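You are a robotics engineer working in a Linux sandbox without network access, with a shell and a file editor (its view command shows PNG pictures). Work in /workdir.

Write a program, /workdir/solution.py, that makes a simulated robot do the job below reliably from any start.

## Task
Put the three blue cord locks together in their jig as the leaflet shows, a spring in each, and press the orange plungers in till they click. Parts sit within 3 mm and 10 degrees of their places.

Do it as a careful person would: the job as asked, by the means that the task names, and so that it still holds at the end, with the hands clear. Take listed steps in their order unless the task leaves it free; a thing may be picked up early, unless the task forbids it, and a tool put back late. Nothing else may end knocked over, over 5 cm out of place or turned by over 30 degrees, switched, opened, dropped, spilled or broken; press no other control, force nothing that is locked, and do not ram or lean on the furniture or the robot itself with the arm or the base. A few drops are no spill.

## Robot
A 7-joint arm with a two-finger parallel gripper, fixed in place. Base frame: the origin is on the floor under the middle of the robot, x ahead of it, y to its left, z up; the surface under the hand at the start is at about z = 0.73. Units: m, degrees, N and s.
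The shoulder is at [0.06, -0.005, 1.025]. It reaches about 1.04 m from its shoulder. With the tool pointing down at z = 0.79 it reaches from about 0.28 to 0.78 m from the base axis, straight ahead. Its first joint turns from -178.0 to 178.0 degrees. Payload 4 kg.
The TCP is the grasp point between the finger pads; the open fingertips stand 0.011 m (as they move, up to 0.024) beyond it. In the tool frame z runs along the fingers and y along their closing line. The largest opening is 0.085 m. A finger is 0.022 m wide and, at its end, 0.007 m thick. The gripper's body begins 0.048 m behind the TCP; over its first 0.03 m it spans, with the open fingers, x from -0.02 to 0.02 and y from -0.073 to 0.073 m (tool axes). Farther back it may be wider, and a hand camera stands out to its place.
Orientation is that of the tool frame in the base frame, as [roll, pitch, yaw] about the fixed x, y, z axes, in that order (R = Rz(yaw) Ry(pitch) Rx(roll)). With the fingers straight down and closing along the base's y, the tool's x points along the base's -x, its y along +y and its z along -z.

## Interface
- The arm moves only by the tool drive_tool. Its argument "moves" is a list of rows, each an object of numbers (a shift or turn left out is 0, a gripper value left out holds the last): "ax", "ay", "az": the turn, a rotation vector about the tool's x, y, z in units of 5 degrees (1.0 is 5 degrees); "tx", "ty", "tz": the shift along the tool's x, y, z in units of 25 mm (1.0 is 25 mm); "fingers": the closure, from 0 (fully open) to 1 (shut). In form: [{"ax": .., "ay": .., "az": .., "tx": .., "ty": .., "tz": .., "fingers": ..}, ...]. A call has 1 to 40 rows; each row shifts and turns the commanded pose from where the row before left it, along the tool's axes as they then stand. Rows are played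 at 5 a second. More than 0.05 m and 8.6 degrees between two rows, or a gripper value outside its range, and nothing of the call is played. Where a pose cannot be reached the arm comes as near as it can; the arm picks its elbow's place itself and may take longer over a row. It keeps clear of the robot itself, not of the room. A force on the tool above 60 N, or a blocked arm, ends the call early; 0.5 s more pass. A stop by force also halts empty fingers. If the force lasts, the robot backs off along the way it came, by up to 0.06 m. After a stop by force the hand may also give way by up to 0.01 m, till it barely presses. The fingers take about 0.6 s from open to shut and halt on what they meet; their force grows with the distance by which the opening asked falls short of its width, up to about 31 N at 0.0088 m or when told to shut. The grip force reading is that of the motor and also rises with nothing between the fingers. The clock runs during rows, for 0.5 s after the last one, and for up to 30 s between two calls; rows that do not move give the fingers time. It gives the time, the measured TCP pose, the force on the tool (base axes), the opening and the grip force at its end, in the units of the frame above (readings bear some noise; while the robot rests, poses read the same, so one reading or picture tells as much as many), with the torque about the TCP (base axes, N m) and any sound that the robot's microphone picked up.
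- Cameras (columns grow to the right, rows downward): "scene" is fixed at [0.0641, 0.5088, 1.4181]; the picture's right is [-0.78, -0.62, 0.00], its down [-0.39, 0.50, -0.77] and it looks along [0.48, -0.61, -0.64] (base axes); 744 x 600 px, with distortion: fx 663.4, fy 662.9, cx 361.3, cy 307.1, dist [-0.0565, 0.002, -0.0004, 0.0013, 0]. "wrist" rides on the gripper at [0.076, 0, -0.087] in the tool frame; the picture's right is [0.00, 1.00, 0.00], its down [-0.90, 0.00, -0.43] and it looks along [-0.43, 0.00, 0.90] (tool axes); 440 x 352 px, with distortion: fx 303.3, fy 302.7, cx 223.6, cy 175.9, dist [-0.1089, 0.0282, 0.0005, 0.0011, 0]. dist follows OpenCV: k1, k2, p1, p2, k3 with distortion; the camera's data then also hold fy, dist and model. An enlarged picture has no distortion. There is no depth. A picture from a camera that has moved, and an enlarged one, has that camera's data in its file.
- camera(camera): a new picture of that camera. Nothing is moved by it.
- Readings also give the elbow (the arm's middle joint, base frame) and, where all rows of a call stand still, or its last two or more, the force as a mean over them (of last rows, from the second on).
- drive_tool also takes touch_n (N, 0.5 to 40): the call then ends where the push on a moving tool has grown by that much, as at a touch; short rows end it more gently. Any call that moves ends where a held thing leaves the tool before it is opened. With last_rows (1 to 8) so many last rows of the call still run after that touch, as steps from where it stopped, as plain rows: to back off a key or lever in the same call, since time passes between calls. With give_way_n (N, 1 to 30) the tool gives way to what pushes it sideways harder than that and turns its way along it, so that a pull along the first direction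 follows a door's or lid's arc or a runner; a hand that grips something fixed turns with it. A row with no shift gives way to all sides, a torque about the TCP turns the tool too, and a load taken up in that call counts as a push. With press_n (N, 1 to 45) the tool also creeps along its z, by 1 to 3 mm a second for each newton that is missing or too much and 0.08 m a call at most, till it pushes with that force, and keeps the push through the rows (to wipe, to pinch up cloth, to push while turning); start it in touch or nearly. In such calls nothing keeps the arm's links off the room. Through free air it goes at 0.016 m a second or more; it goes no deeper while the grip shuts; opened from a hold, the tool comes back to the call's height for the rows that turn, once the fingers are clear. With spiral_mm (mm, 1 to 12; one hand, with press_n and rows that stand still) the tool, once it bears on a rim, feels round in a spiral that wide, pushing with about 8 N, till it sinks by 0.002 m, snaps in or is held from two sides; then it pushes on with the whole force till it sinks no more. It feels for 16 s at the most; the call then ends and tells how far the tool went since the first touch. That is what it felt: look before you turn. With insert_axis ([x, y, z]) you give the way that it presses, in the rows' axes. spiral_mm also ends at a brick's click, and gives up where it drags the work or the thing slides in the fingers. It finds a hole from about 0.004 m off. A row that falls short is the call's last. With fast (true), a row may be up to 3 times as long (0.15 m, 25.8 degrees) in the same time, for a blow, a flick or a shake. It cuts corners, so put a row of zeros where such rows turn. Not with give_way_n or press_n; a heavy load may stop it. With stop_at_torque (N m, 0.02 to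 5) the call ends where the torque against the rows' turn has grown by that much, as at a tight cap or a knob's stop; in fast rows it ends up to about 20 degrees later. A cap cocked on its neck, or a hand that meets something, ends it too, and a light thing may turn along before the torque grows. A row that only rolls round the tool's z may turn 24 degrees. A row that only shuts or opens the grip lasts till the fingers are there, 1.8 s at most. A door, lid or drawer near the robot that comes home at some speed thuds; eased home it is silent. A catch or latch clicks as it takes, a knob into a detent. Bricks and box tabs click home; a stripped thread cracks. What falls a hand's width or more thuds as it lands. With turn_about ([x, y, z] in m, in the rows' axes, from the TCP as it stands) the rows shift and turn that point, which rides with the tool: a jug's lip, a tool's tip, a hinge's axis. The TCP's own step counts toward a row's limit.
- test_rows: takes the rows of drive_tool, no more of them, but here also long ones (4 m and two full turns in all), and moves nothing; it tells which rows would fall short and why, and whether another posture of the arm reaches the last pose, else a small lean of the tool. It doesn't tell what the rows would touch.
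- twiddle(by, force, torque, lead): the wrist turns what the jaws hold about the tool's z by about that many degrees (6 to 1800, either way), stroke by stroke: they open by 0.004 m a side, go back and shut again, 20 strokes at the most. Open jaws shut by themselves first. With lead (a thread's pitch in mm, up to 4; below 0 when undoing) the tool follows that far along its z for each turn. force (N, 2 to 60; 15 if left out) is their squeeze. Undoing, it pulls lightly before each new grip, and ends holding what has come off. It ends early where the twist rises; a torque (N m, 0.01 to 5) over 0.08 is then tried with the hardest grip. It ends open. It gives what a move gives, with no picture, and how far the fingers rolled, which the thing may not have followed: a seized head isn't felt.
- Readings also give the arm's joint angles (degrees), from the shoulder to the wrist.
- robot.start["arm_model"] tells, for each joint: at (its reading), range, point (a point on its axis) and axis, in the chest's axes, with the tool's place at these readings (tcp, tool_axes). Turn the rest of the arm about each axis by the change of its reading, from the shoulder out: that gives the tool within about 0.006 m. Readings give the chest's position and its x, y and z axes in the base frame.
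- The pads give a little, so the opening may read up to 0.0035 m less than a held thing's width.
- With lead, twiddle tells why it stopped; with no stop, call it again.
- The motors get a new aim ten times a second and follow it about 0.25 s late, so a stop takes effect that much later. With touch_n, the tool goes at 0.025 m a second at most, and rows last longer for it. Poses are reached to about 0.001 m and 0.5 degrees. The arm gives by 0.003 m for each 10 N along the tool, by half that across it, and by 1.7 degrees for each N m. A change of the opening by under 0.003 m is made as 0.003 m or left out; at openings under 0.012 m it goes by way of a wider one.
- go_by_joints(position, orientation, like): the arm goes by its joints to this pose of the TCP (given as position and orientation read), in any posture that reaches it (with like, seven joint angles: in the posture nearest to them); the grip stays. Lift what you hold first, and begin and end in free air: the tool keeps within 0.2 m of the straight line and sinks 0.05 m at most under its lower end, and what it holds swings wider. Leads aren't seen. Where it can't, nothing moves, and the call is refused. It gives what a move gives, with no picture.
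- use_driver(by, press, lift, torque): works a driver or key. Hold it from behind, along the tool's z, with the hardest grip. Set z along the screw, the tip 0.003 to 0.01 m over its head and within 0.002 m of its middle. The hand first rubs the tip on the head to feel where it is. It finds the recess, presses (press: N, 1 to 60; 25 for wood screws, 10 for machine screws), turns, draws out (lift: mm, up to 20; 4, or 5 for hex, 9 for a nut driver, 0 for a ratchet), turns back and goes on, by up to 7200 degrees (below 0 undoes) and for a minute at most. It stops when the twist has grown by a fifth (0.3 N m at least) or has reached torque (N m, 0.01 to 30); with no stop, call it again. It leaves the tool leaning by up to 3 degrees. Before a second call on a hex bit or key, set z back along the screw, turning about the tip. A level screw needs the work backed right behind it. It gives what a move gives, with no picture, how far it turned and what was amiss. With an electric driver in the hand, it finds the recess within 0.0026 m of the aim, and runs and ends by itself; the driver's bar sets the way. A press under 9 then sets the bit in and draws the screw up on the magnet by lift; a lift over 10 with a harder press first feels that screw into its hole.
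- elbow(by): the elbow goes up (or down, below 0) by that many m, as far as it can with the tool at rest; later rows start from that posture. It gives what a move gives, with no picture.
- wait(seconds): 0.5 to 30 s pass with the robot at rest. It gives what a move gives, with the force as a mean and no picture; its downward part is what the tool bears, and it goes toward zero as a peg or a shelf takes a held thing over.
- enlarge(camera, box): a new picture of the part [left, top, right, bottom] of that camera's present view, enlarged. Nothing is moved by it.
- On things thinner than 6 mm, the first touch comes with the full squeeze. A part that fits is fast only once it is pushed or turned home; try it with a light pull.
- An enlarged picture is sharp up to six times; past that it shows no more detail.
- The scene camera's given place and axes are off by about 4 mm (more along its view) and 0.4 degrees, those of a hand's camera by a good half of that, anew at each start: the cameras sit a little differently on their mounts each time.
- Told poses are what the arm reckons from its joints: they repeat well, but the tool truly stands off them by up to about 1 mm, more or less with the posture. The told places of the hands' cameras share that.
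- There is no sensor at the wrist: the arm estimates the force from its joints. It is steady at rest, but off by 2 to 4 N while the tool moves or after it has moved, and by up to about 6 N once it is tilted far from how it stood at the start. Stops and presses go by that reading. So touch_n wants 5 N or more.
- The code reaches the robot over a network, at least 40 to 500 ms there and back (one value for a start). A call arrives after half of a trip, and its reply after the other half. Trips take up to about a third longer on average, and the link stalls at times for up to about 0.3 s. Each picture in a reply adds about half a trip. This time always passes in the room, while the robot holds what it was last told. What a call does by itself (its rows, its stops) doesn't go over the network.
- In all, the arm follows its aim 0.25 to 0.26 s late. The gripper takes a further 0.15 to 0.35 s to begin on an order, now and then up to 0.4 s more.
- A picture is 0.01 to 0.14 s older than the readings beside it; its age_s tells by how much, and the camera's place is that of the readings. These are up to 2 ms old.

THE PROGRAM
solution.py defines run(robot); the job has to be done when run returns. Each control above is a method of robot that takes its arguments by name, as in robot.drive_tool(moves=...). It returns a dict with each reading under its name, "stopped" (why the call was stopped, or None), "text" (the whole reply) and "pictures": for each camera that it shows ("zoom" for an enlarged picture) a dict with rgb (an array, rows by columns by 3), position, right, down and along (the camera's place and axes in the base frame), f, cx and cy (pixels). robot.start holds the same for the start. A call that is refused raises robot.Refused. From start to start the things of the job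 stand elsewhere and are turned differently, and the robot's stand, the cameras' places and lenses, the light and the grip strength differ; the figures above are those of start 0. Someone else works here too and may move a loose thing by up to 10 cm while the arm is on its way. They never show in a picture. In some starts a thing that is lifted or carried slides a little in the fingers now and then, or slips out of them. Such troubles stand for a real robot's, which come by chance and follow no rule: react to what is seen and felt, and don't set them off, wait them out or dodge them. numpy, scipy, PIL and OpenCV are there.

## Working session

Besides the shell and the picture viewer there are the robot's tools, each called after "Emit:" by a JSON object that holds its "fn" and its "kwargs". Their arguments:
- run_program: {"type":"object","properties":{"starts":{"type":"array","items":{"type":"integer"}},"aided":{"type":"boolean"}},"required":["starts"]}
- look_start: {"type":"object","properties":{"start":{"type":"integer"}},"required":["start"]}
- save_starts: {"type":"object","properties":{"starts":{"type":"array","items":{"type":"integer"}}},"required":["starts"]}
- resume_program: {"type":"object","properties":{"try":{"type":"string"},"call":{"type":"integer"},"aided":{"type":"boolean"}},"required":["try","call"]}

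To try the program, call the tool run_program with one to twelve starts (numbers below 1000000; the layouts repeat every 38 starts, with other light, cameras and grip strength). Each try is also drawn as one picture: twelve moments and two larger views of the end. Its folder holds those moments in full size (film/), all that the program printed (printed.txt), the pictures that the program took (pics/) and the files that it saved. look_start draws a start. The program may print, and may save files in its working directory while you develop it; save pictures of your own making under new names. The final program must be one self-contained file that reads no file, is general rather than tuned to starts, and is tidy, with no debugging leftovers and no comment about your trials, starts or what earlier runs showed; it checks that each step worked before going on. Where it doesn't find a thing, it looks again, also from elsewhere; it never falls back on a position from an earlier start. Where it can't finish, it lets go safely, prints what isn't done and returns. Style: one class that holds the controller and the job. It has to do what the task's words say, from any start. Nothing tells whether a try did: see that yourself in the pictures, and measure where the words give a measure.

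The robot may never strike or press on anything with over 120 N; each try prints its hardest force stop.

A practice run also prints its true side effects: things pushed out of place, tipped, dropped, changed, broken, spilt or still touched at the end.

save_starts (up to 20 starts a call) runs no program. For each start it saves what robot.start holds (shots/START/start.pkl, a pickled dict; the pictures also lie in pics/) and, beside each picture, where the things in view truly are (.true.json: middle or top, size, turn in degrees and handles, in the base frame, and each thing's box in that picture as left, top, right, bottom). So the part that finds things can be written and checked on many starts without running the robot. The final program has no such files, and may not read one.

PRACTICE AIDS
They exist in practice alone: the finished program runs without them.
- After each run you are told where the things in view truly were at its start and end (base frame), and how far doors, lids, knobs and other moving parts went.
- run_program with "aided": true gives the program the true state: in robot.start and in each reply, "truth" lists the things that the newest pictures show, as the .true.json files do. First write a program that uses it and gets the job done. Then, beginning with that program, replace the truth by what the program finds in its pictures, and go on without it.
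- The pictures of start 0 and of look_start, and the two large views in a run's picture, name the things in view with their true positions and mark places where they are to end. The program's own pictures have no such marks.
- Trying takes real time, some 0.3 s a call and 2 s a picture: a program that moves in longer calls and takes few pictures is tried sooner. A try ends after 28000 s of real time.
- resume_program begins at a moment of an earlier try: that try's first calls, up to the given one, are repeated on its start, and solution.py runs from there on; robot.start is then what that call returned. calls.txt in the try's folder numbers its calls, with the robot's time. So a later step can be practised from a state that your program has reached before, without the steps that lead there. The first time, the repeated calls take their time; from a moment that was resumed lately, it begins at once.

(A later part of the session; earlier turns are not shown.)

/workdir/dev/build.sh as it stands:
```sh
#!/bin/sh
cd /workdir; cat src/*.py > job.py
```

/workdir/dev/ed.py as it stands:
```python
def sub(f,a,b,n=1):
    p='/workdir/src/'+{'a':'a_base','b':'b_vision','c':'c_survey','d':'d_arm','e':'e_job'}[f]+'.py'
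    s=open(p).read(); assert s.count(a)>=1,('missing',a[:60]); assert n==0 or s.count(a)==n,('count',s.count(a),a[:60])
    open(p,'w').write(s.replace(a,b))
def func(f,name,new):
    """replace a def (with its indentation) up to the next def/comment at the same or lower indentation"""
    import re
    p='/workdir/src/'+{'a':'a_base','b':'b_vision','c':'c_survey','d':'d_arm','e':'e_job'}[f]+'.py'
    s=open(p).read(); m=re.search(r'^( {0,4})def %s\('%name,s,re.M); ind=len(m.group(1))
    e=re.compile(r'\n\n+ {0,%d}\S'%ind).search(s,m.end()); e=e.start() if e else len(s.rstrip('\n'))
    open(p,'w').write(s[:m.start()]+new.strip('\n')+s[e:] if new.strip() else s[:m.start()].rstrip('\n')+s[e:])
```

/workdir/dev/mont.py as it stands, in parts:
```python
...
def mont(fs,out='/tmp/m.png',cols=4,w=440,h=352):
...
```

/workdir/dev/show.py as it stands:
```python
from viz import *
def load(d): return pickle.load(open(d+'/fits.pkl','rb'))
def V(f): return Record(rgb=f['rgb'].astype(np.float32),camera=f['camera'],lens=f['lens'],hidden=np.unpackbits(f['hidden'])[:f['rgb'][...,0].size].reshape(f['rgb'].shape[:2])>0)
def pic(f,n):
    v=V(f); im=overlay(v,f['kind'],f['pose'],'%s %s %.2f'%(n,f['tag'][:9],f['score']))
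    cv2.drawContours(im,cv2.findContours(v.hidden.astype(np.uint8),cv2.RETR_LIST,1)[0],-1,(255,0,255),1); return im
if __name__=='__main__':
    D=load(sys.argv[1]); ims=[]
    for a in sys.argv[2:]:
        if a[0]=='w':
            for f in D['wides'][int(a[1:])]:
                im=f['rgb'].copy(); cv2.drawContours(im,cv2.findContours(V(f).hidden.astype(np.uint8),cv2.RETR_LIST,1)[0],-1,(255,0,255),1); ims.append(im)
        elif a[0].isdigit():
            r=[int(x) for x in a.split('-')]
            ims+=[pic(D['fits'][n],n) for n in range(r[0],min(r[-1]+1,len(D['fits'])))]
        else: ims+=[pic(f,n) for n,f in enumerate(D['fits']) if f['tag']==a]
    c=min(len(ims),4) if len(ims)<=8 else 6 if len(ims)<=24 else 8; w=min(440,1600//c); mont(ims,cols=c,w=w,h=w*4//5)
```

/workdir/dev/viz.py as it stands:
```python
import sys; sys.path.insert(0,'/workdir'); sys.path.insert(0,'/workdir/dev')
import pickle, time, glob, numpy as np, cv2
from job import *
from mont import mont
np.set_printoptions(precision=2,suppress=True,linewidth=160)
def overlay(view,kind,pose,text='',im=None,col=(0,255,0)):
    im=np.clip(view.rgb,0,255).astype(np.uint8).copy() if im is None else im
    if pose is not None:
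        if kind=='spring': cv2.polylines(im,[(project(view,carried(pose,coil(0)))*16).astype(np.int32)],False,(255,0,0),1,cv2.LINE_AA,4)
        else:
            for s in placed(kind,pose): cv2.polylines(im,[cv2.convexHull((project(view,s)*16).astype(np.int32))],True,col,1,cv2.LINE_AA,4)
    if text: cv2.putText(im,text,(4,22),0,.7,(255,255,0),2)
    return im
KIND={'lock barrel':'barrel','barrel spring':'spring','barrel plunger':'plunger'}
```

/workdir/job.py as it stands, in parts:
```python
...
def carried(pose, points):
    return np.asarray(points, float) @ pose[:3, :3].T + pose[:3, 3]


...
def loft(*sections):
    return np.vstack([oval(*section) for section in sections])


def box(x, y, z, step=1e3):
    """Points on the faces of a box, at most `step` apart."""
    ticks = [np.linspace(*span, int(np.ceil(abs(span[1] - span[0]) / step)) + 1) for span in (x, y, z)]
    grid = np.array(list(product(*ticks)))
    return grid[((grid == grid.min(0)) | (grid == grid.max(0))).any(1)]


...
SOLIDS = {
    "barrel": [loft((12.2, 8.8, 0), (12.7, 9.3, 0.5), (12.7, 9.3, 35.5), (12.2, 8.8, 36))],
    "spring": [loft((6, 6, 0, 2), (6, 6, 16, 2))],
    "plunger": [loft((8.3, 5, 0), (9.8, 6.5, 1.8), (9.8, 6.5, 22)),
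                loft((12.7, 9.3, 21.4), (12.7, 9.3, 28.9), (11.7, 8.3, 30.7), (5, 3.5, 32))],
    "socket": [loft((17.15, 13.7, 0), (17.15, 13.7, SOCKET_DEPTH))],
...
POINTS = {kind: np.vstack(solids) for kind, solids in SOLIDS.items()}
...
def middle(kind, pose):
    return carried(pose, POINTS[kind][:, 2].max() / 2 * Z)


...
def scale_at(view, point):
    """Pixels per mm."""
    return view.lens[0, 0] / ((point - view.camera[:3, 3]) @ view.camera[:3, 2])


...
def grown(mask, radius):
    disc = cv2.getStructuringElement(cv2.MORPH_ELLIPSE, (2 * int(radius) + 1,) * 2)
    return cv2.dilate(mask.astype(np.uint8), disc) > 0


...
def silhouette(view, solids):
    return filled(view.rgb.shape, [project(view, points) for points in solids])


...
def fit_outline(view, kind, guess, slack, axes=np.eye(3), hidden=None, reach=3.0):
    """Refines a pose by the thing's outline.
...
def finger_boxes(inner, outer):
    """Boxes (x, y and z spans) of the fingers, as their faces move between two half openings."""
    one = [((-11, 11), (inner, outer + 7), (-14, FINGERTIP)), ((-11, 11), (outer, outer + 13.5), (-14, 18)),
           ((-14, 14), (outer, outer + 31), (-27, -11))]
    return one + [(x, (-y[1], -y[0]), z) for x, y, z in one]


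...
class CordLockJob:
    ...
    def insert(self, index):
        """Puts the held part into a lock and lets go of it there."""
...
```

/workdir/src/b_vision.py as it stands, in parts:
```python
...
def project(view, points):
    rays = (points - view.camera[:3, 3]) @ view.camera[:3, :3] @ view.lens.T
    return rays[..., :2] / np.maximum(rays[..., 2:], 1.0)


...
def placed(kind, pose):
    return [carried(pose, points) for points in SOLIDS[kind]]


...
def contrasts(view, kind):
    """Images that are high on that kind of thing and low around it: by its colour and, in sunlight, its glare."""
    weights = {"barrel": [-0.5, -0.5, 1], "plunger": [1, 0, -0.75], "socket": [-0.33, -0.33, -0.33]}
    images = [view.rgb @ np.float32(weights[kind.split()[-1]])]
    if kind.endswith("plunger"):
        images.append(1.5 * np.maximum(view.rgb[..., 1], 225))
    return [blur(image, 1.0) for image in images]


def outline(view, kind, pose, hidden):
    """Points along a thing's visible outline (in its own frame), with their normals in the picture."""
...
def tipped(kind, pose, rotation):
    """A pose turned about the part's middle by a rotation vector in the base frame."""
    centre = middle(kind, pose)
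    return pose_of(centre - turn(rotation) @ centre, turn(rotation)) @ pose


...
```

View /tmp/m.png

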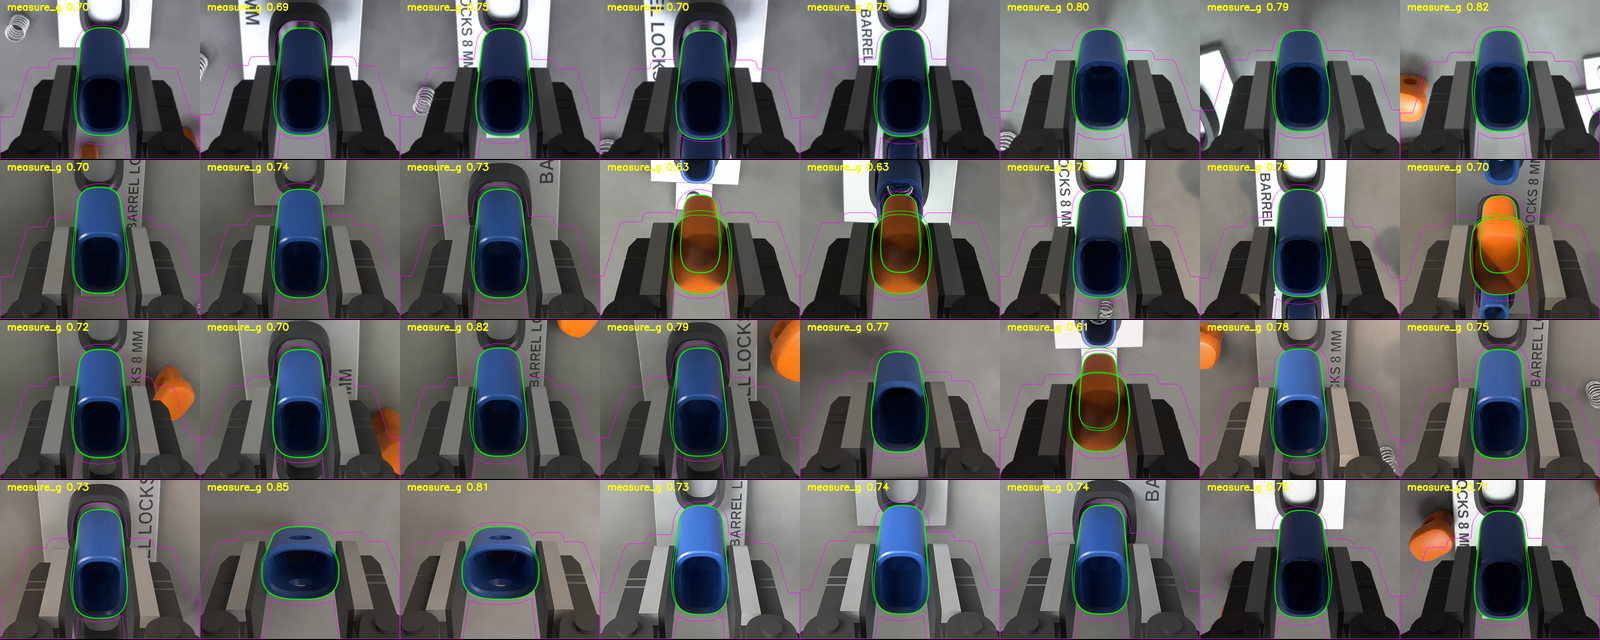

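```bash
cd /workdir && cat > dev/t9.py <<'E'
"""grip fits with the fingers masked"""
import sys,glob
sys.path.insert(0,'/workdir');sys.path.insert(0,'/workdir/dev')
from show import *
import job
np.set_printoptions(precision=2,suppress=True,linewidth=200)
def items():
    for d in sorted(glob.glob('runs/01[3-9]_*')+glob.glob('runs/02*_*')):
        try: F=load(d)['fits']
        except Exception: continue
        for n,a in enumerate(F):
            if a['tag']=='measure_grip' and a['fn']=='fit_outline' and a['args'][2][0]==1.5: yield d,n,a
def fingers(v,a,g):
    grip=np.linalg.inv(a['tool'])@a['args'][1]; w=np.ptp(carried(grip,POINTS[a['kind']])[:,1])
    m=silhouette(v,[carried(a['tool'],box(*s)) for s in finger_boxes(w/2,w/2)])
    return grown(m,g*scale_at(v,a['tool'][:3,3]))
def rel(a,p):
    t=np.linalg.inv(a['tool']); g=t@a['args'][1]; q=t@p
    r=Rotation.from_matrix(q[:3,:3]@g[:3,:3].T).as_rotvec(degrees=True)
    return np.r_[middle(a['kind'],q)-middle(a['kind'],g),r]
def work(it):
    d,n,a=it; v=V(a); k,guess=a['args'][:2]; ax=a['tool'][:3,:3]; h=fingers(v,a,0.5)
    c=fit_outline(v,k,guess,[1.5,0.7,0.5,0.7,1.2,4],ax,h)
    f=fit_outline(v,k,c.pose,[4,0.7,5,0.7,12,4],ax,h)
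    return d[-9:],n,k,a['score'],c.score,f.score,rel(a,a['pose']),rel(a,c.pose),rel(a,f.pose)
if __name__=='__main__':
    from multiprocessing import Pool
    R=Pool(2).map(work,list(items()))
    for k in('barrel','plunger'):
        r=[x for x in R if x[2]==k]; print(k,len(r))
        print(' scores old/con/free',*[np.percentile([x[i] for x in r],[0,5,50]) for i in(3,4,5)],'gain',np.percentile([x[5]-x[4] for x in r],[50,90,99]))
        for i,nm in((6,'old'),(7,'con'),(8,'free')): A=np.array([x[i] for x in r]); print('  ',nm,np.median(A,0),1.48*np.median(np.abs(A-np.median(A,0)),0))
        for x in r:
            if x[5]-x[4]>0.07 or x[4]<0.6: print(x[0],x[1],np.array(x[3:6]),x[7][[0,2,4]],x[8][[0,2,4]])
E
python3 dev/t9.py
```

```text
barrel 171
 scores old/con/free [0.61 0.71 0.79] [0.8  0.85 0.94] [0.81 0.87 0.97] gain [0.01 0.04 0.09]
   old [ 0.25  0.16  0.31 -0.   -1.31 -0.01] [0.42 0.44 0.08 0.67 0.52 3.13]
   con [ 0.3   0.18  0.28 -0.02 -1.54  0.02] [0.39 0.41 0.08 0.23 0.37 1.09]
   free [ 0.5   0.2   0.05 -0.01 -2.58  0.03] [0.62 0.48 0.78 0.32 1.18 0.98]
14_start8 48 [0.75 0.84 0.95] [ 0.99 -0.05 -0.19] [ 4.06 -4.17 -5.53]
14_start8 50 [0.73 0.9  0.97] [ 0.37 -0.1  -0.21] [ 2.95 -3.57 -4.54]
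5_start15 33 [0.61 0.8  0.95] [ 0.02 -0.71  2.49] [ 1.84 -3.1   3.25]
5_start15 35 [0.76 0.87 0.95] [ 0.07  0.   -0.12] [ 2.76 -3.33 -7.67]
plunger 169
 scores old/con/free [0.5  0.61 0.67] [0.59 0.76 0.88] [0.52 0.73 0.88] gain [0.01 0.02 0.1 ]
   old [ 0.32 -0.01  0.06 -0.03  0.36  0.65] [0.51 0.55 0.1  0.68 0.35 1.96]
   con [ 0.3   0.04  0.09 -0.01  0.51  0.2 ] [0.49 0.58 0.11 0.35 0.22 1.04]
   free [-0.09  0.04  0.65 -0.03  0.96  0.16] [0.59 0.58 0.62 0.52 0.44 1.06]
5_start24 90 [0.58 0.59 0.6 ] [-0.83 -0.31  1.  ] [ 0.62 -2.36  0.54]
5_start24 101 [0.56 0.77 0.96] [0.96 0.68 1.14] [-2.01  6.48  4.86]
5_start26 71 [0.7  0.83 0.91] [ 1.99  0.6  -0.44] [-0.09  3.57  1.42]
5_start26 93 [0.56 0.72 0.82] [0.9  0.42 0.4 ] [-0.4   4.19 13.91]
5_start26 101 [0.61 0.76 0.86] [0.62 0.32 0.79] [-0.05  2.45 11.17]
5_start26 103 [0.5  0.59 0.69] [0.72 0.22 0.53] [0.56 1.17 8.77]
```

```bash
cd /workdir && cat > /tmp/a.py <<'E'
import sys; sys.path.insert(0,'/workdir/dev')
from t9 import *
ims=[]
for d,n in(('015_start24',90),('015_start26',93),('015_start26',101),('015_start26',103),('015_start15',33),('015_start14',88)):
    a=load('runs/'+d)['fits'][n]; v=V(a); k,guess=a['args'][:2]; ax=a['tool'][:3,:3]; h=fingers(v,a,0.5)
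    c=fit_outline(v,k,guess,[1.5,0.7,0.5,0.7,1.2,4],ax,h); f=fit_outline(v,k,c.pose,[4,0.7,5,0.7,12,4],ax,h)
    im=np.clip(255*(v.rgb/255)**0.6,0,255).astype(np.uint8).copy()
    for p,col in((guess,(0,0,255)),(f.pose,(0,255,0))):
        pts,_=outline(v,k,p,h)
        for q in project(v,carried(p,pts)): cv2.circle(im,(int(round(q[0])),int(round(q[1]))),1,col,-1)
    ims.append(im); print(d,n,round(c.score,2),round(f.score,2),rel(a,f.pose))
mont(ims,cols=3,w=500,h=400)
E
python3 /tmp/a.py; grep -B12 '#33 ' runs/015_start15/log.txt | cut -c1-150 | tail -8
```

```text
015_start24 90 0.59 0.6 [ 0.62  0.91 -2.36 -0.68  0.54 -1.18]
015_start26 93 0.72 0.82 [-0.4   0.23  4.19  0.02 13.91  0.19]
015_start26 101 0.76 0.86 [-0.05  0.04  2.45 -0.15 11.17 -1.19]
015_start26 103 0.59 0.69 [ 0.56  0.65  1.17 -0.09  8.77 -1.81]
015_start15 33 0.8 0.95 [ 1.84 -0.15 -3.1   0.02  3.25 -0.7 ]
015_start14 88 0.87 0.92 [-2.02 -0.53  3.29 -0.1  -3.52 -1.08]
   lower_into (False, 'foot-seat', array([-0.4, -0.3, 17.3]), 'F', array([ 1.4,  1. , -0.8]))
    #31 measure_grip barrel 0.80 [657.  -72.3 755.1] ax[-0.0, -0.03, 1.0] h94
    #32 measure_grip barrel 0.80 [657.  -71.4 755.9] ax[-0.0, -0.05, 1.0] h94
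   measure_grip (True, '[ 1.7  0.4 46.8] ax[-0.06, -0.01, -1.0] h-2', 'w18.8')
      t138 [658.4 -72.7 793.1] F [ 1.5 -1.5  0.5] w18.8 stopped in row 8: the force on the tool changed by as much as was asked; the commanded pose no
      t140 [658.5 -73.1 792.8] F [ 1.8 -1.2 -0.3] w18.8 stopped in row 5: the force on the tool changed by as much as was asked; the commanded pose no
   lower_into (False, 'foot-seat', array([ 0.1, -0.2, 17.1]), 'F', array([ 2.1, -1.2, -0.3]))
    #33 measure_grip barrel 0.61 [657.7 -73.  755.1] ax[0.03, 0.02, 1.0] h85
```

View /tmp/m.png

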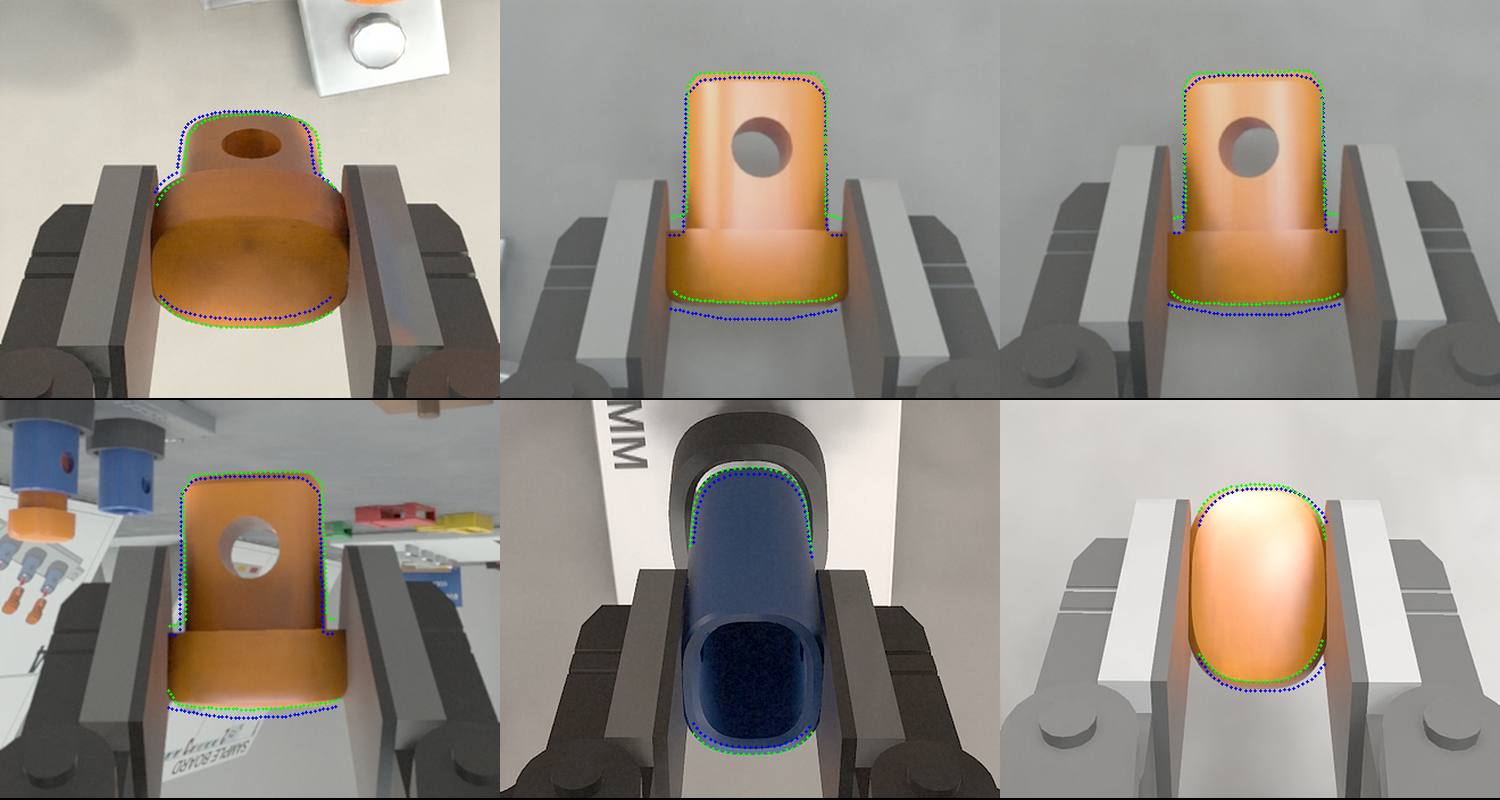

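```bash
cd /workdir && grep -B22 -A8 '#33 ' runs/015_start15/log.txt | cut -c1-120 | grep -v wide; echo; grep -h -c 'lower_into (False' runs/01[3-5]*/log.txt | tr '\n' ' '; echo; awk '/pick plunger/{f=1} f' runs/015_start26/log.txt | grep -v -e wide -e '#.*pick' -e '#.*measure' -e 'check_spot plunger\[' | cut -c1-150 | head -90
```

```text
t92 pick barrel[614.7  59.1 748. ]
    #24 pick barrel 0.91 [614.2  58.5 730. ] ax[-0.0, -0.0, 1.0] h123
    #25 pick barrel 0.87 [614.9  59.  730. ] ax[-0.0, 0.0, 1.0] h124
   plan_grasp barrel [615.8  57.8 750.1] yaw/tilt [123.8   0. ] gap 8 direct True rest 0 cost 0.3
t116 insert 0
    #26 measure_grip barrel 0.79 [658.8 -73.4 805.1] ax[0.0, -0.02, 1.0] h88
    #27 measure_grip barrel 0.82 [658.7 -72.3 807.4] ax[0.01, 0.02, 1.0] h87
   measure_grip (True, '[ 0.8  0.4 47.1] ax[-0.02, 0.0, -1.0] h2', 'w18.8')
    #28 insert socket 0.76 [658.  -74.  738.2] ax[-0.0, -0.0, 1.0] h90
    #29 measure_grip barrel 0.75 [657.1 -73.6 754.5] ax[0.0, -0.0, 1.0] h91
    #30 measure_grip barrel 0.79 [657.  -72.7 756.4] ax[0.0, 0.03, 1.0] h90
   measure_grip (True, '[ 0.3  0.3 47.1] ax[-0.02, 0.0, -1.0] h2', 'w18.8')
      t128 [658.3 -72.8 793.6] F [ 1.6 -0.1 -0.1] w18.8 stopped in row 8: the force on the tool changed by as much as wa
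      t130 [658.2 -73.4 792.9] F [ 1.3 -0.3 -0.7] w18.8 stopped in row 6: the force on the tool changed by as much as wa
   lower_into (False, 'foot-seat', array([-0.4, -0.3, 17.3]), 'F', array([ 1.4,  1. , -0.8]))
    #31 measure_grip barrel 0.80 [657.  -72.3 755.1] ax[-0.0, -0.03, 1.0] h94
    #32 measure_grip barrel 0.80 [657.  -71.4 755.9] ax[-0.0, -0.05, 1.0] h94
   measure_grip (True, '[ 1.7  0.4 46.8] ax[-0.06, -0.01, -1.0] h-2', 'w18.8')
      t138 [658.4 -72.7 793.1] F [ 1.5 -1.5  0.5] w18.8 stopped in row 8: the force on the tool changed by as much as wa
      t140 [658.5 -73.1 792.8] F [ 1.8 -1.2 -0.3] w18.8 stopped in row 5: the force on the tool changed by as much as wa
   lower_into (False, 'foot-seat', array([ 0.1, -0.2, 17.1]), 'F', array([ 2.1, -1.2, -0.3]))
    #33 measure_grip barrel 0.61 [657.7 -73.  755.1] ax[0.03, 0.02, 1.0] h85
    #34 measure_grip barrel 0.83 [657.8 -70.8 754.1] ax[0.01, -0.15, 0.99] h88
   measure_grip (True, '[ 2.9 -0.1 47.7] ax[-0.21, 0.0, -0.98] h-0', 'w18.8')
      t148 [658.1 -65.4 794.3] F [-0.8 -0.4  1. ] w18.8 stopped in row 7: the force on the tool changed by as much as wa
      t149 [658.6 -65.1 794.3] F [-0.4 -0.5  1.2] w18.8 stopped in row 5: the force on the tool changed by as much as wa
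   lower_into (False, 'foot-seat', array([ 0.3, -0.3, 16.9]), 'F', array([-0.3, -0.1, -0.3]))
    #35 measure_grip barrel 0.76 [657.9 -76.1 754.8] ax[0.0, -0.0, 1.0] h90
    #36 measure_grip barrel 0.77 [657.9 -76.1 754.9] ax[0.0, 0.01, 1.0] h90
   measure_grip (True, '[ 2.9  0.5 47.7] ax[-0.21, 0.0, -0.98] h-1', 'w18.8')

0 0 0 0 0 0 0 0 0 0 0 0 3 0 0 3 0 0 0 0 0 0 1 0 0 0 
t413 pick plunger[ 710.5 -123.4  746. ]
   plan_grasp plunger [ 709.9 -123.4  752. ] yaw/tilt [11.7  0. ] gap 8 direct True rest 0 cost 0.1
t446 insert 0
   measure_grip (True, '[ 2.   0.1 45.8] ax[0.01, -0.0, -1.0] h6', 'w18.9')
    #70 insert seated barrel 0.78 [ 657.8 -124.2  738. ] ax[0.0, -0.0, 1.0] h88
   measure_grip (True, '[ 2.5 -0.  45.8] ax[0.02, 0.0, -1.0] h5', 'w18.9')
      t464 [ 658.5 -127.6  806.7] F [ 0.2 -0.2  2.6] w18.9 stopped in row 12: the force on the tool changed by as much as was asked; the commanded pos
   lower_into (True, 'foot-seat', array([0.6, 0.2, 3.1]), 'F', array([ 0.1, -0.3,  8.9]))
t469 check_lock plunger 0
    #73 check_lock seated plunger 0.89 [ 658.5 -126.   757.6] ax[0.0, 0.0, 1.0] h92
   plan_grasp plunger [ 598.1 -244.2  752. ] yaw/tilt [0.1 0. ] gap 8 direct True rest 0 cost 0.4
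t472 pick plunger[ 598.1 -244.1  746. ]
   plan_grasp plunger [ 597.4 -244.3  752. ] yaw/tilt [0. 0.] gap 8 direct True rest 0 cost 0.1
t503 insert 1
      t505 [ 610.3 -204.   822.7] F [-0.5 -0.1  1.5] w0.0 stopped in row 10: the held thing left the tool; the commanded pose is now the measured one 
  !! insert RuntimeError('the plunger left the fingers') [ 610.3 -204.   822.7] [-39.5, 56.3, -40.5, 71.4, 36.5, 65.0, 16.6]
t505 recover
t505 search_near plunger[ 611.2 -203.5]
    #76 check_spot plunger 0.86 [ 608.  -211.   736.3] ax[-0.2, 0.97, 0.14] h-168
   plan_grasp plunger [ 603.6 -189.6  736.7] yaw/tilt [-78.5  30. ] gap 8 direct False rest 0 cost 8.1
   plan_grasp plunger [ 767.9 -227.8  752. ] yaw/tilt [-28.9  10. ] gap 8 direct False rest 0 cost 6.5
t515 pick plunger[ 767.9 -227.8  746. ]
   plan_grasp plunger [ 767.8 -227.   752. ] yaw/tilt [-29.3  10. ] gap 8 direct False rest 0 cost 6.4
t538 put_down 0.0
   measure_grip (True, '[-3.5  0.1 45.8] ax[0.17, -0.01, -0.99] h-91', 'w26.0')
   measure_grip (True, '[-3.7 -0.2 45.7] ax[0.17, -0.01, -0.99] h-91', 'w26.0')
   plan_grasp plunger [ 603.6 -189.6  736.7] yaw/tilt [-78.5  30. ] gap 8 direct False rest 0 cost 8.0
   plan_grasp plunger [ 638.  -289.6  752.1] yaw/tilt [244.3   0. ] gap 8 direct True rest 0 cost 0.6
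t553 pick plunger[ 637.9 -289.7  746.1]
   plan_grasp plunger [ 638.3 -289.4  752. ] yaw/tilt [243.8   0. ] gap 8 direct True rest 0 cost 0.3
t577 insert 1
   measure_grip (True, '[ 1.   0.2 46.2] ax[-0.02, -0.01, -1.0] h-178', 'w18.9')
    #87 insert seated barrel 0.85 [658.2 -69.  738.1] ax[-0.0, 0.0, 1.0] h87
   measure_grip (True, '[ 0.1  0.6 46.1] ax[-0.02, -0.01, -1.0] h180', 'w18.9')
   lower_into (True, 'foot-seat', array([0.1, 0.6, 0.8]), 'F', array([-0.4, -1.2,  5.3]))
t593 check_lock plunger 1
    #90 check_lock seated plunger 0.96 [658.6 -68.  757.6] ax[-0.0, -0.0, 1.0] h88
   plan_grasp plunger [ 603.6 -189.6  736.7] yaw/tilt [-78.5  30. ] gap 8 direct False rest 0 cost 7.8
t595 pick plunger[ 604.8 -195.4  738.5]
   plan_grasp plunger [ 603.3 -189.7  736.7] yaw/tilt [-78.4  30. ] gap 8 direct False rest 0 cost 7.8
t629 put_down 0.0
   measure_grip (True, '[18.6  0.4 35. ] ax[-0.79, -0.02, -0.61] h91', 'w25.7')
      t632 [ 600.3 -178.5  817.5] F [ 1.1 -1.7  1.4] w0.0 stopped in row 4: the held thing left the tool; the commanded pose is now the measured one [
  !! put_down RuntimeError('the plunger left the fingers') [ 600.3 -178.5  817.5] [-2.5, 45.4, 0.9, 93.0, 44.9, 42.4, -109.2]
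t632 recover
t632 search_near plunger[ 606.9 -211.6]
    #95 check_spot plunger 0.92 [ 600.9 -225.7  736.3] ax[-0.43, 0.89, 0.14] h-154
   plan_grasp plunger [ 591.4 -206.1  738.3] yaw/tilt [-64.1  40. ] gap 8 direct False rest 0 cost 7.5
t643 pick plunger[ 593.9 -211.4  738.5]
   plan_grasp plunger [ 591.2 -206.1  738.3] yaw/tilt [-64.  40.] gap 8 direct False rest 0 cost 7.5
  !! pick RuntimeError('the plunger left the fingers') [ 583.2 -191.9  786.4] [12.0, 48.4, 20.7, 109.1, 73.9, 20.7, -133.8]
t670 recover
      t671 [ 583.6 -192.   787.2] F [ 1.9 -0.2  1.3] w0.0 stopped in row 1: the held thing left the tool; the commanded pose is now the measured one [
t671 search_near plunger[ 599.5 -225.4]
    #98 check_spot plunger 0.93 [ 599.9 -226.1  736.3] ax[-0.31, 0.94, 0.14] h-162
   plan_grasp plunger [ 594.4 -209.2  736.7] yaw/tilt [-71.9  30. ] gap 8 direct False rest 0 cost 8.1
t683 pick plunger[ 595.  -211.   738.5]
   plan_grasp plunger [ 594.5 -210.6  736.7] yaw/tilt [-71.6  30. ] gap 8 direct False rest 0 cost 8.3
t711 put_down 0.0
   measure_grip (True, '[14.4 -0.2 32.6] ax[-0.8, 0.02, -0.6] h89', 'w25.7')
   measure_grip (True, '[14.5  0.6 32.7] ax[-0.78, -0.05, -0.62] h93', 'w25.7')
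   plan_grasp plunger [ 519.1 -208.3  752.5] yaw/tilt [-26.1   0. ] gap 8 direct True rest 0 cost 0.4
t730 pick plunger[ 517.9 -209.7  746.7]
   plan_grasp plunger [ 515.9 -212.3  752. ] yaw/tilt [-15.9   0. ] gap 8 direct True rest 0 cost 0.1
t761 insert 2
      t764 [ 551.7 -161.7  823.4] F [0.3 0.3 1.1] w0.0 stopped in row 11: the held thing left the tool; the commanded pose is now the measured one ['s
  !! insert RuntimeError('the plunger left the fingers') [ 551.7 -161.7  823.4] [-37.5, 46.9, -33.2, 88.1, 29.7, 54.2, -40.5]
t764 recover
t764 search_near plunger[ 552.2 -162.2]
    #107 check_spot plunger 0.93 [ 543.5 -175.7  730. ] ax[-0.0, 0.0, 1.0] h148
   plan_grasp plunger [ 543.3 -175.7  752. ] yaw/tilt [-32.3   0. ] gap 8 direct True rest 0 cost 0.1
t774 pick plunger[ 543.4 -175.7  746. ]
   plan_grasp plunger [ 542.9 -175.5  752. ] yaw/tilt [-32.4   0. ] gap 8 direct True rest 0 cost 0.1
t793 insert 2
   measure_grip (True, '[ 0.8  0.3 46.5] ax[-0.01, -0.0, -1.0] h-177', 'w18.9')
    #112 insert seated barrel 0.83 [657.3 -14.  738. ] ax[0.0, 0.0, 1.0] h89
   measure_grip (True, '[ 1.7  0.7 46.6] ax[-0.01, -0.0, -1.0] h-176', 'w18.9')
      t812 [658.1 -13.2 804.4] F [0.  0.  3.1] w18.9 stopped in row 13: the force on the tool changed by as much as was asked; the commanded pose now 
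   lower_into (True, 'foot-seat', array([ 0.2, -0.5,  0.2]), 'F', array([0. , 0. , 3.1]))
t815 check_lock plunger 2
    #115 check_lock seated plunger 0.95 [657.6 -12.5 757.5] ax[-0.0, -0.0, 1.0] h92
t817 press 0
t817 check_lock plunger 0
    #116 check_lock seated plunger 0.96 [ 658.1 -124.4  757.6] ax[-0.0, -0.0, 1.0] h91
      t840 [ 659.3 -123.6  812.5] F [-3.8  2.1 17.8] w0.0 None ['heard: snap']
t842 press 1
t842 check_lock plunger 1
    #117 check_lock seated plunger 0.95 [658.6 -67.9 757.6] ax[-0.0, -0.0, 1.0] h88
      t861 [659.9 -68.2 812.5] F [-3.5  0.4 20. ] w0.0 None ['heard: snap']
t863 press 2
```

```bash
cd /workdir && cat > /tmp/a.py <<'E'
import sys; sys.path.insert(0,'/workdir/dev')
from t9 import *
ims=[]
for d,n in(('015_start26',101),('015_start24',99),('015_start24',101)):
    a=load('runs/'+d)['fits'][n]; v=V(a); k,guess=a['args'][:2]; ax=a['tool'][:3,:3]; h=fingers(v,a,0.5)
    res=[]
    for ang in range(-30,31,3):
        g=tipped(k,guess,ang*ax[:,1]); c=fit_outline(v,k,g,[4,0.7,4,0.7,0.3,4],ax,h); res.append((c.score,ang,c.pose))
    print(d,n,[(r[1],round(r[0],2)) for r in res]); best=max(res,key=lambda r:r[0]); print(rel(a,best[2]))
    for p in(guess,best[2]):
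        im=np.clip(255*(v.rgb/255)**0.7,0,255).astype(np.uint8).copy()
        for s in placed(k,p):
            for ring in s.reshape(-1,64,3): cv2.polylines(im,[np.round(project(v,ring)*8).astype(np.int32)],True,(0,255,0),1,cv2.LINE_AA,3)
        ims.append(im[20:330,70:370])
mont(ims,cols=6,w=266,h=275)
E
python3 /tmp/a.py; for d in $(grep -l 'lower_into (False' runs/01[3-5]*/log.txt | grep -v start15); do echo $d; grep -B4 -A0 'lower_into (False' $d | grep -v '#.*measure' | cut -c1-105; done
```

```text
015_start26 101 [(-30, 0.61), (-27, 0.61), (-24, 0.61), (-21, 0.64), (-18, 0.67), (-15, 0.66), (-12, 0.65), (-9, 0.68), (-6, 0.71), (-3, 0.76), (0, 0.77), (3, 0.8), (6, 0.83), (9, 0.86), (12, 0.86), (15, 0.83), (18, 0.8), (21, 0.77), (24, 0.74), (27, 0.72), (30, 0.71)]
[-0.47  0.05  3.04  0.08 11.99 -1.04]
015_start24 99 [(-30, 0.42), (-27, 0.46), (-24, 0.39), (-21, 0.45), (-18, 0.44), (-15, 0.46), (-12, 0.49), (-9, 0.5), (-6, 0.7), (-3, 0.8), (0, 0.8), (3, 0.8), (6, 0.79), (9, 0.8), (12, 0.81), (15, 0.83), (18, 0.83), (21, 0.8), (24, 0.58), (27, 0.4), (30, 0.41)]
[ 0.33  0.07  4.19  1.05 14.99 -7.1 ]
015_start24 101 [(-30, 0.46), (-27, 0.47), (-24, 0.44), (-21, 0.46), (-18, 0.48), (-15, 0.5), (-12, 0.51), (-9, 0.56), (-6, 0.64), (-3, 0.85), (0, 0.9), (3, 0.95), (6, 0.96), (9, 0.96), (12, 0.97), (15, 0.94), (18, 0.9), (21, 0.87), (24, 0.6), (27, 0.34), (30, 0.32)]
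[-0.5   0.25  6.92  0.84 12.01 -8.12]
runs/014_start8/log.txt
   measure_grip (True, '[-3.   1.  52.2] ax[-0.07, -0.01, -1.0] h-0', 'w18.7')
      t218 [658.2 193.1 798.3] F [-2.7  1.4  2.1] w18.7 stopped in row 7: the force on the tool changed b
      t220 [658.4 192.6 797.9] F [-2.2  1.5  1.6] w18.7 stopped in row 6: the force on the tool changed b
   lower_into (False, 'foot-seat', array([ 0.5,  0.2, 17.4]), 'F', array([-1.8,  1.3,  2. ]))
--
   measure_grip (True, '[-1.7  0.9 52.2] ax[-0.09, -0.0, -1.0] h-1', 'w18.7')
      t229 [657.7 191.6 797.8] F [-1.3  1.7  0.7] w18.7 stopped in row 8: the force on the tool changed b
      t230 [657.7 191.1 797.4] F [-1.   0.3  1.6] w18.7 stopped in row 4: the force on the tool changed b
   lower_into (False, 'foot-seat', array([-1.1,  0.2, 18.6]), 'F', array([-1.6,  0.8,  1.5]))
--
   measure_grip (True, '[-2.3  0.5 52.2] ax[-0.08, -0.0, -1.0] h-1', 'w18.7')
      t239 [658.1 194.1 797.9] F [-1.7  0.2  1.3] w18.7 stopped in row 9: the force on the tool changed b
      t241 [658.4 193.7 797.6] F [-0.9  0.8  0.8] w18.7 stopped in row 6: the force on the tool changed b
   lower_into (False, 'foot-seat', array([-1.1, -0.3, 17.7]), 'F', array([-1.2, -0.1,  0.5]))
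runs/015_start23/log.txt
   measure_grip (True, '[-2.   0.5 53. ] ax[-0.06, 0.01, -1.0] h-180', 'w18.9')
      t173 [558.4 -74.4 796.2] F [-0.3  0.  -1. ] w18.9 stopped in row 9: the force on the tool changed b
      t175 [558.8 -74.8 796.9] F [-0.8  0.  -0.6] w18.9 stopped in row 4: the force on the tool changed b
   lower_into (False, 'foot-seat', array([ 0. , -1.2, 17.5]), 'F', array([-1.2, -1.5, -1. ]))
```

View /tmp/m.png

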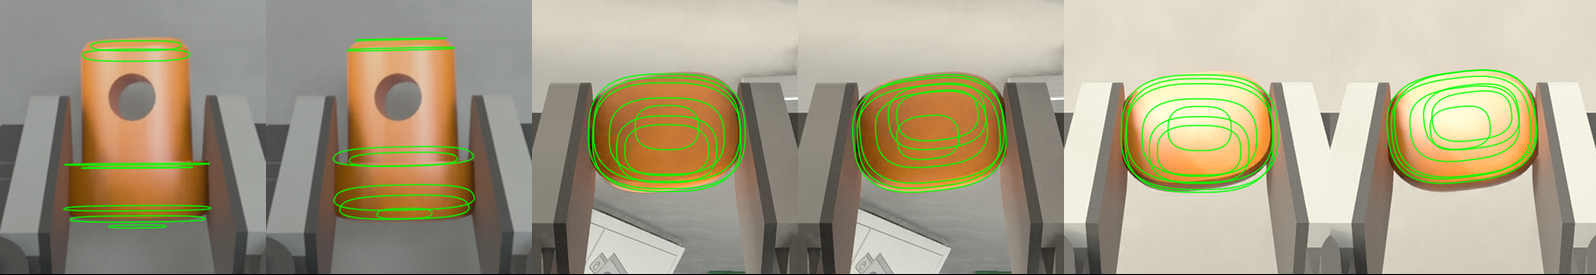

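```bash
cd /workdir && python3 - <<'E'
import sys; sys.path.insert(0,'dev')
from ed import *
sub('b','''        images.append(1.5 * np.maximum(view.rgb[..., 1], 225))
''','''        red, green, blue = cv2.split(view.rgb)
        images += [1.5 * np.maximum(green, 225), 30 * np.log((red + 15) / (blue + 15))]
''')
sub('b','''"""Images that are high on that kind of thing and low around it: by its colour and, in sunlight, its glare."""''','''"""Images that are high on that kind of thing and low around it: in plain light, in glare and in shade."""''')
E
dev/build.sh; cat > /tmp/b.py <<'E'
import sys; sys.path.insert(0,'/workdir/dev')
from t9 import *
from scipy.optimize import minimize
rng=np.random.default_rng(0)
C=[];L=[];H=[]
for d in sorted(glob.glob('runs/01[1-5]_*')):
    F=load(d)['fits']
    for n,a in enumerate(F):
        if a['kind']!='plunger': continue
        if a['fn']=='find_resting' and a['score']>0.8: (C if a['pose'][2,2]>0.9 else L).append((V(a),a['pose'],[1,1,0.1,0.3,0.3,3] if a['pose'][2,2]>0.9 else [1,1,0.5,2,2,3],np.eye(3),None))
        if d.endswith('26') and n in(93,101,103): v=V(a); H.append((v,a['args'][1],[1.5,.7,1.5,.7,2,4],a['tool'][:3,:3],fingers(v,a,.5)))
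C=[C[i] for i in rng.choice(len(C),14,replace=False)]; L=[L[i] for i in rng.choice(len(L),10,replace=False)]
def setm(p):
    sh,side,bz,bi,dr,ca,cb,sa,sb=p
    job.SOLIDS['plunger']=[loft((sa-1.5,sb-1.5,0),(sa,sb,1.8),(sa,sb,sh+.6)),loft((ca,cb,sh),(ca,cb,side),(ca-bi,cb-bi,bz),(dr,dr*.7,32))]
def sc(p):
    setm(p); return [np.mean([fit_outline(v,'plunger',g,s,ax,h,reach=1.5).score for v,g,s,ax,h in S]) for S in(C,L,H)]
p0=np.array([21.4,28.9,30.7,1,5,12.7,9.3,9.8,6.5]); print(sc(p0))
best=p0.copy(); bs=sum(sc(p0))
for step in(0.6,0.3):
  for _ in range(2):
    for i in range(9):
        for s in(1,-1):
            q=best.copy(); q[i]+=s*step*(3 if i==4 else .4 if i>4 else 1); z=sum(sc(q))
            if z>bs+0.003: best,bs=q,z; break
    print(best,sc(best))
E
timeout 550 python3 /tmp/b.py
```

```text
Traceback (most recent call last):
  File "/tmp/b.py", line 7, in <module>
    F=load(d)['fits']
      ~~~~^^^
  File "/workdir/dev/show.py", line 2, in load
    def load(d): return pickle.load(open(d+'/fits.pkl','rb'))
                                    ~~~~^^^^^^^^^^^^^^^^^^^^
FileNotFoundError: [Errno 2] No such file or directory: 'runs/012_start32/fits.pkl'
```

```bash
cd /workdir && sed -i "s/01\[1-5\]_/01[1345]_/" /tmp/b.py && timeout 570 python3 /tmp/b.py
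```

```text
[np.float64(0.9590434775374712), np.float64(0.9282022280922455), np.float64(0.7687089059048541)]
[22.   28.9  31.3   1.6   3.2  12.7   9.3  10.04  6.5 ] [np.float64(0.9593075321479059), np.float64(0.9245844953593583), np.float64(0.8835333149889971)]
[22.   29.5  31.3   1.6   1.4  12.94  9.3  10.04  6.74] [np.float64(0.9601033742561967), np.float64(0.9437796838551407), np.float64(0.899607572630499)]
[22.   29.5  31.6   1.6   1.4  12.94  9.42 10.04  6.74] [np.float64(0.9693935683249814), np.float64(0.9483723446949085), np.float64(0.9079402490296441)]
[22.   29.5  31.6   1.6   1.4  12.94  9.42 10.04  6.74] [np.float64(0.9693935683249814), np.float64(0.9483723446949085), np.float64(0.9079402490296441)]
```

```bash
cd /workdir && python3 - <<'E'
import sys; sys.path.insert(0,'dev')
from ed import *
sub('a','''[loft((8.3, 5, 0), (9.8, 6.5, 1.8), (9.8, 6.5, 22)),
                loft((12.7, 9.3, 21.4), (12.7, 9.3, 28.9), (11.7, 8.3, 30.7), (5, 3.5, 32))]''','''[loft((8.5, 5.2, 0), (10, 6.7, 1.8), (10, 6.7, 22.6)),
                loft((12.9, 9.4, 22), (12.9, 9.4, 29.5), (11.3, 7.8, 31.6), (2, 1.4, 32))]''')
E
dev/build.sh; cat > /tmp/c.py <<'E'
import sys; sys.path.insert(0,'/workdir/dev')
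from t9 import *
def items2():
    for d in sorted(glob.glob('runs/01[345]_*')+glob.glob('runs/02*_*')):
        F=load(d)['fits']; first=None
        for n,a in enumerate(F):
            if a['tag']=='pick': first=None
            if a['tag']=='measure_grip' and a['fn']=='fit_outline' and a['args'][2][0]==1.5:
                if first is None: first=np.linalg.inv(a['tool'])@a['args'][1]
                a=dict(a); a['args']=[a['kind'],a['tool']@first]; yield d,n,a
def work2(it):
    d,n,a=it; v=V(a); k,guess=a['args'][:2]; ax=a['tool'][:3,:3]; h=fingers(v,a,0.5)
    c=fit_outline(v,k,guess,[1.5,0.7,0.5,0.7,1.2,4],ax,h)
    f=fit_outline(v,k,guess,[3,0.7,3,0.7,3,4],ax,h)
    return d[-9:],n,k,a['score'],c.score,f.score,rel(a,a['pose']),rel(a,c.pose),rel(a,f.pose)
from multiprocessing import Pool
R=Pool(2).map(work2,list(items2()))
for k in('barrel','plunger'):
    r=[x for x in R if x[2]==k]; print(k,len(r))
    print(' scores con/free',*[np.percentile([x[i] for x in r],[0,5,50]) for i in(4,5)],'gain',np.percentile([x[5]-x[4] for x in r],[50,90,99]))
    for i,nm in((7,'con'),(8,'free')): A=np.array([x[i] for x in r]); print('  ',nm,np.median(A,0),1.48*np.median(np.abs(A-np.median(A,0)),0))
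    for x in r:
        if x[5]-x[4]>0.06 or x[4]<0.7 or (np.abs(x[8][[0,2,4]])>[2,2,5]).any(): print(x[0],x[1],np.array(x[4:6]),x[7][[0,2,4]],x[8][[0,2,4]])
E
python3 /tmp/c.py
```

```text
barrel 171
 scores con/free [0.67 0.85 0.94] [0.81 0.87 0.96] gain [0.01 0.03 0.07]
   con [ 0.28  0.22  0.28 -0.03 -1.54  0.03] [0.37 0.44 0.08 0.22 0.35 1.09]
   free [-0.01  0.21  0.78 -0.02 -1.83  0.06] [0.38 0.46 0.49 0.23 0.71 1.06]
14_start9 35 [0.95 0.94] [ 0.51  0.34 -0.99] [-0.77  2.11  0.26]
5_start15 31 [0.93 0.94] [ 0.4  -0.66  2.5 ] [ 1.74 -2.55  1.87]
5_start15 33 [0.8  0.95] [ 0.02 -0.71  2.49] [ 2.07 -3.38  2.45]
5_start15 35 [0.67 0.95] [ 0.92 -0.24  0.86] [ 2.23 -3.49  2.46]
plunger 169
 scores con/free [0.55 0.78 0.88] [0.57 0.8  0.88] gain [0.   0.02 0.16]
   con [ 0.29  0.03  0.26 -0.03 -0.17  0.03] [0.5  0.61 0.11 0.38 0.22 1.22]
   free [-0.43  0.04  1.28 -0.03  0.13  0.01] [0.56 0.63 0.54 0.47 0.36 0.96]
3_start11 79 [0.88 0.88] [ 0.45  0.48 -0.55] [-0.85  2.33 -0.28]
3_start11 87 [0.88 0.89] [ 0.13  0.41 -0.31] [-1.01  2.05  0.39]
3_start21 80 [0.78 0.7 ] [ 0.68  0.39 -0.36] [ 2.17 -0.49  5.93]
4_start13 71 [0.93 0.64] [-0.65  0.1  -0.21] [ 3.41 -3.87  3.37]
14_start3 71 [0.89 0.88] [-1.19  0.36 -2.03] [-2.23  1.84 -2.13]
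14_start3 76 [0.8  0.82] [ 1.06  0.53 -0.39] [-0.29  2.61 -0.01]
14_start3 84 [0.83 0.84] [ 0.62  0.41 -0.54] [-0.59  2.23  0.09]
14_start9 89 [0.87 0.9 ] [0.29 0.34 0.3 ] [-0.96  2.13  1.47]
5_start14 88 [0.83 0.87] [ 0.21  0.74 -1.06] [-2.32  4.44 -0.56]
5_start14 90 [0.55 0.88] [ 0.36  0.42 -0.57] [-2.13  4.51 -0.63]
5_start19 79 [0.82 0.85] [ 0.16  0.4  -0.5 ] [-0.95  2.09 -0.01]
5_start22 71 [0.79 0.81] [ 0.57  0.36 -0.49] [-0.58  2.    0.15]
5_start23 79 [0.88 0.9 ] [ 0.6   0.45 -0.3 ] [-0.49  2.06 -0.04]
5_start23 99 [0.92 0.92] [ 0.53  0.53 -0.38] [-0.49  2.08  0.15]
5_start24 99 [0.79 0.8 ] [-0.32  0.29  0.27] [-1.88  2.42 -0.23]
5_start24 101 [0.75 0.96] [0.72 0.7  1.14] [-2.59  6.83  3.6 ]
5_start25 91 [0.78 0.57] [-0.65  0.18 -1.08] [ 3.33 -3.36  5.65]
5_start26 68 [0.81 0.88] [ 1.6   0.88 -0.95] [-0.87  4.52 -0.35]
5_start26 71 [0.81 0.88] [ 1.95  0.78 -0.94] [-0.29  4.02  0.61]
5_start26 93 [0.79 0.93] [1.49 0.7  0.18] [-1.17  4.62  1.88]
5_start26 101 [0.9  0.94] [ 0.63  0.85 -0.68] [-0.95  3.19  0.85]
5_start26 103 [0.81 0.84] [ 0.71  0.52 -0.28] [-0.24  2.16  2.23]
5_start26 113 [0.83 0.83] [ 1.44  0.55 -0.5 ] [0.01 2.63 0.17]
```

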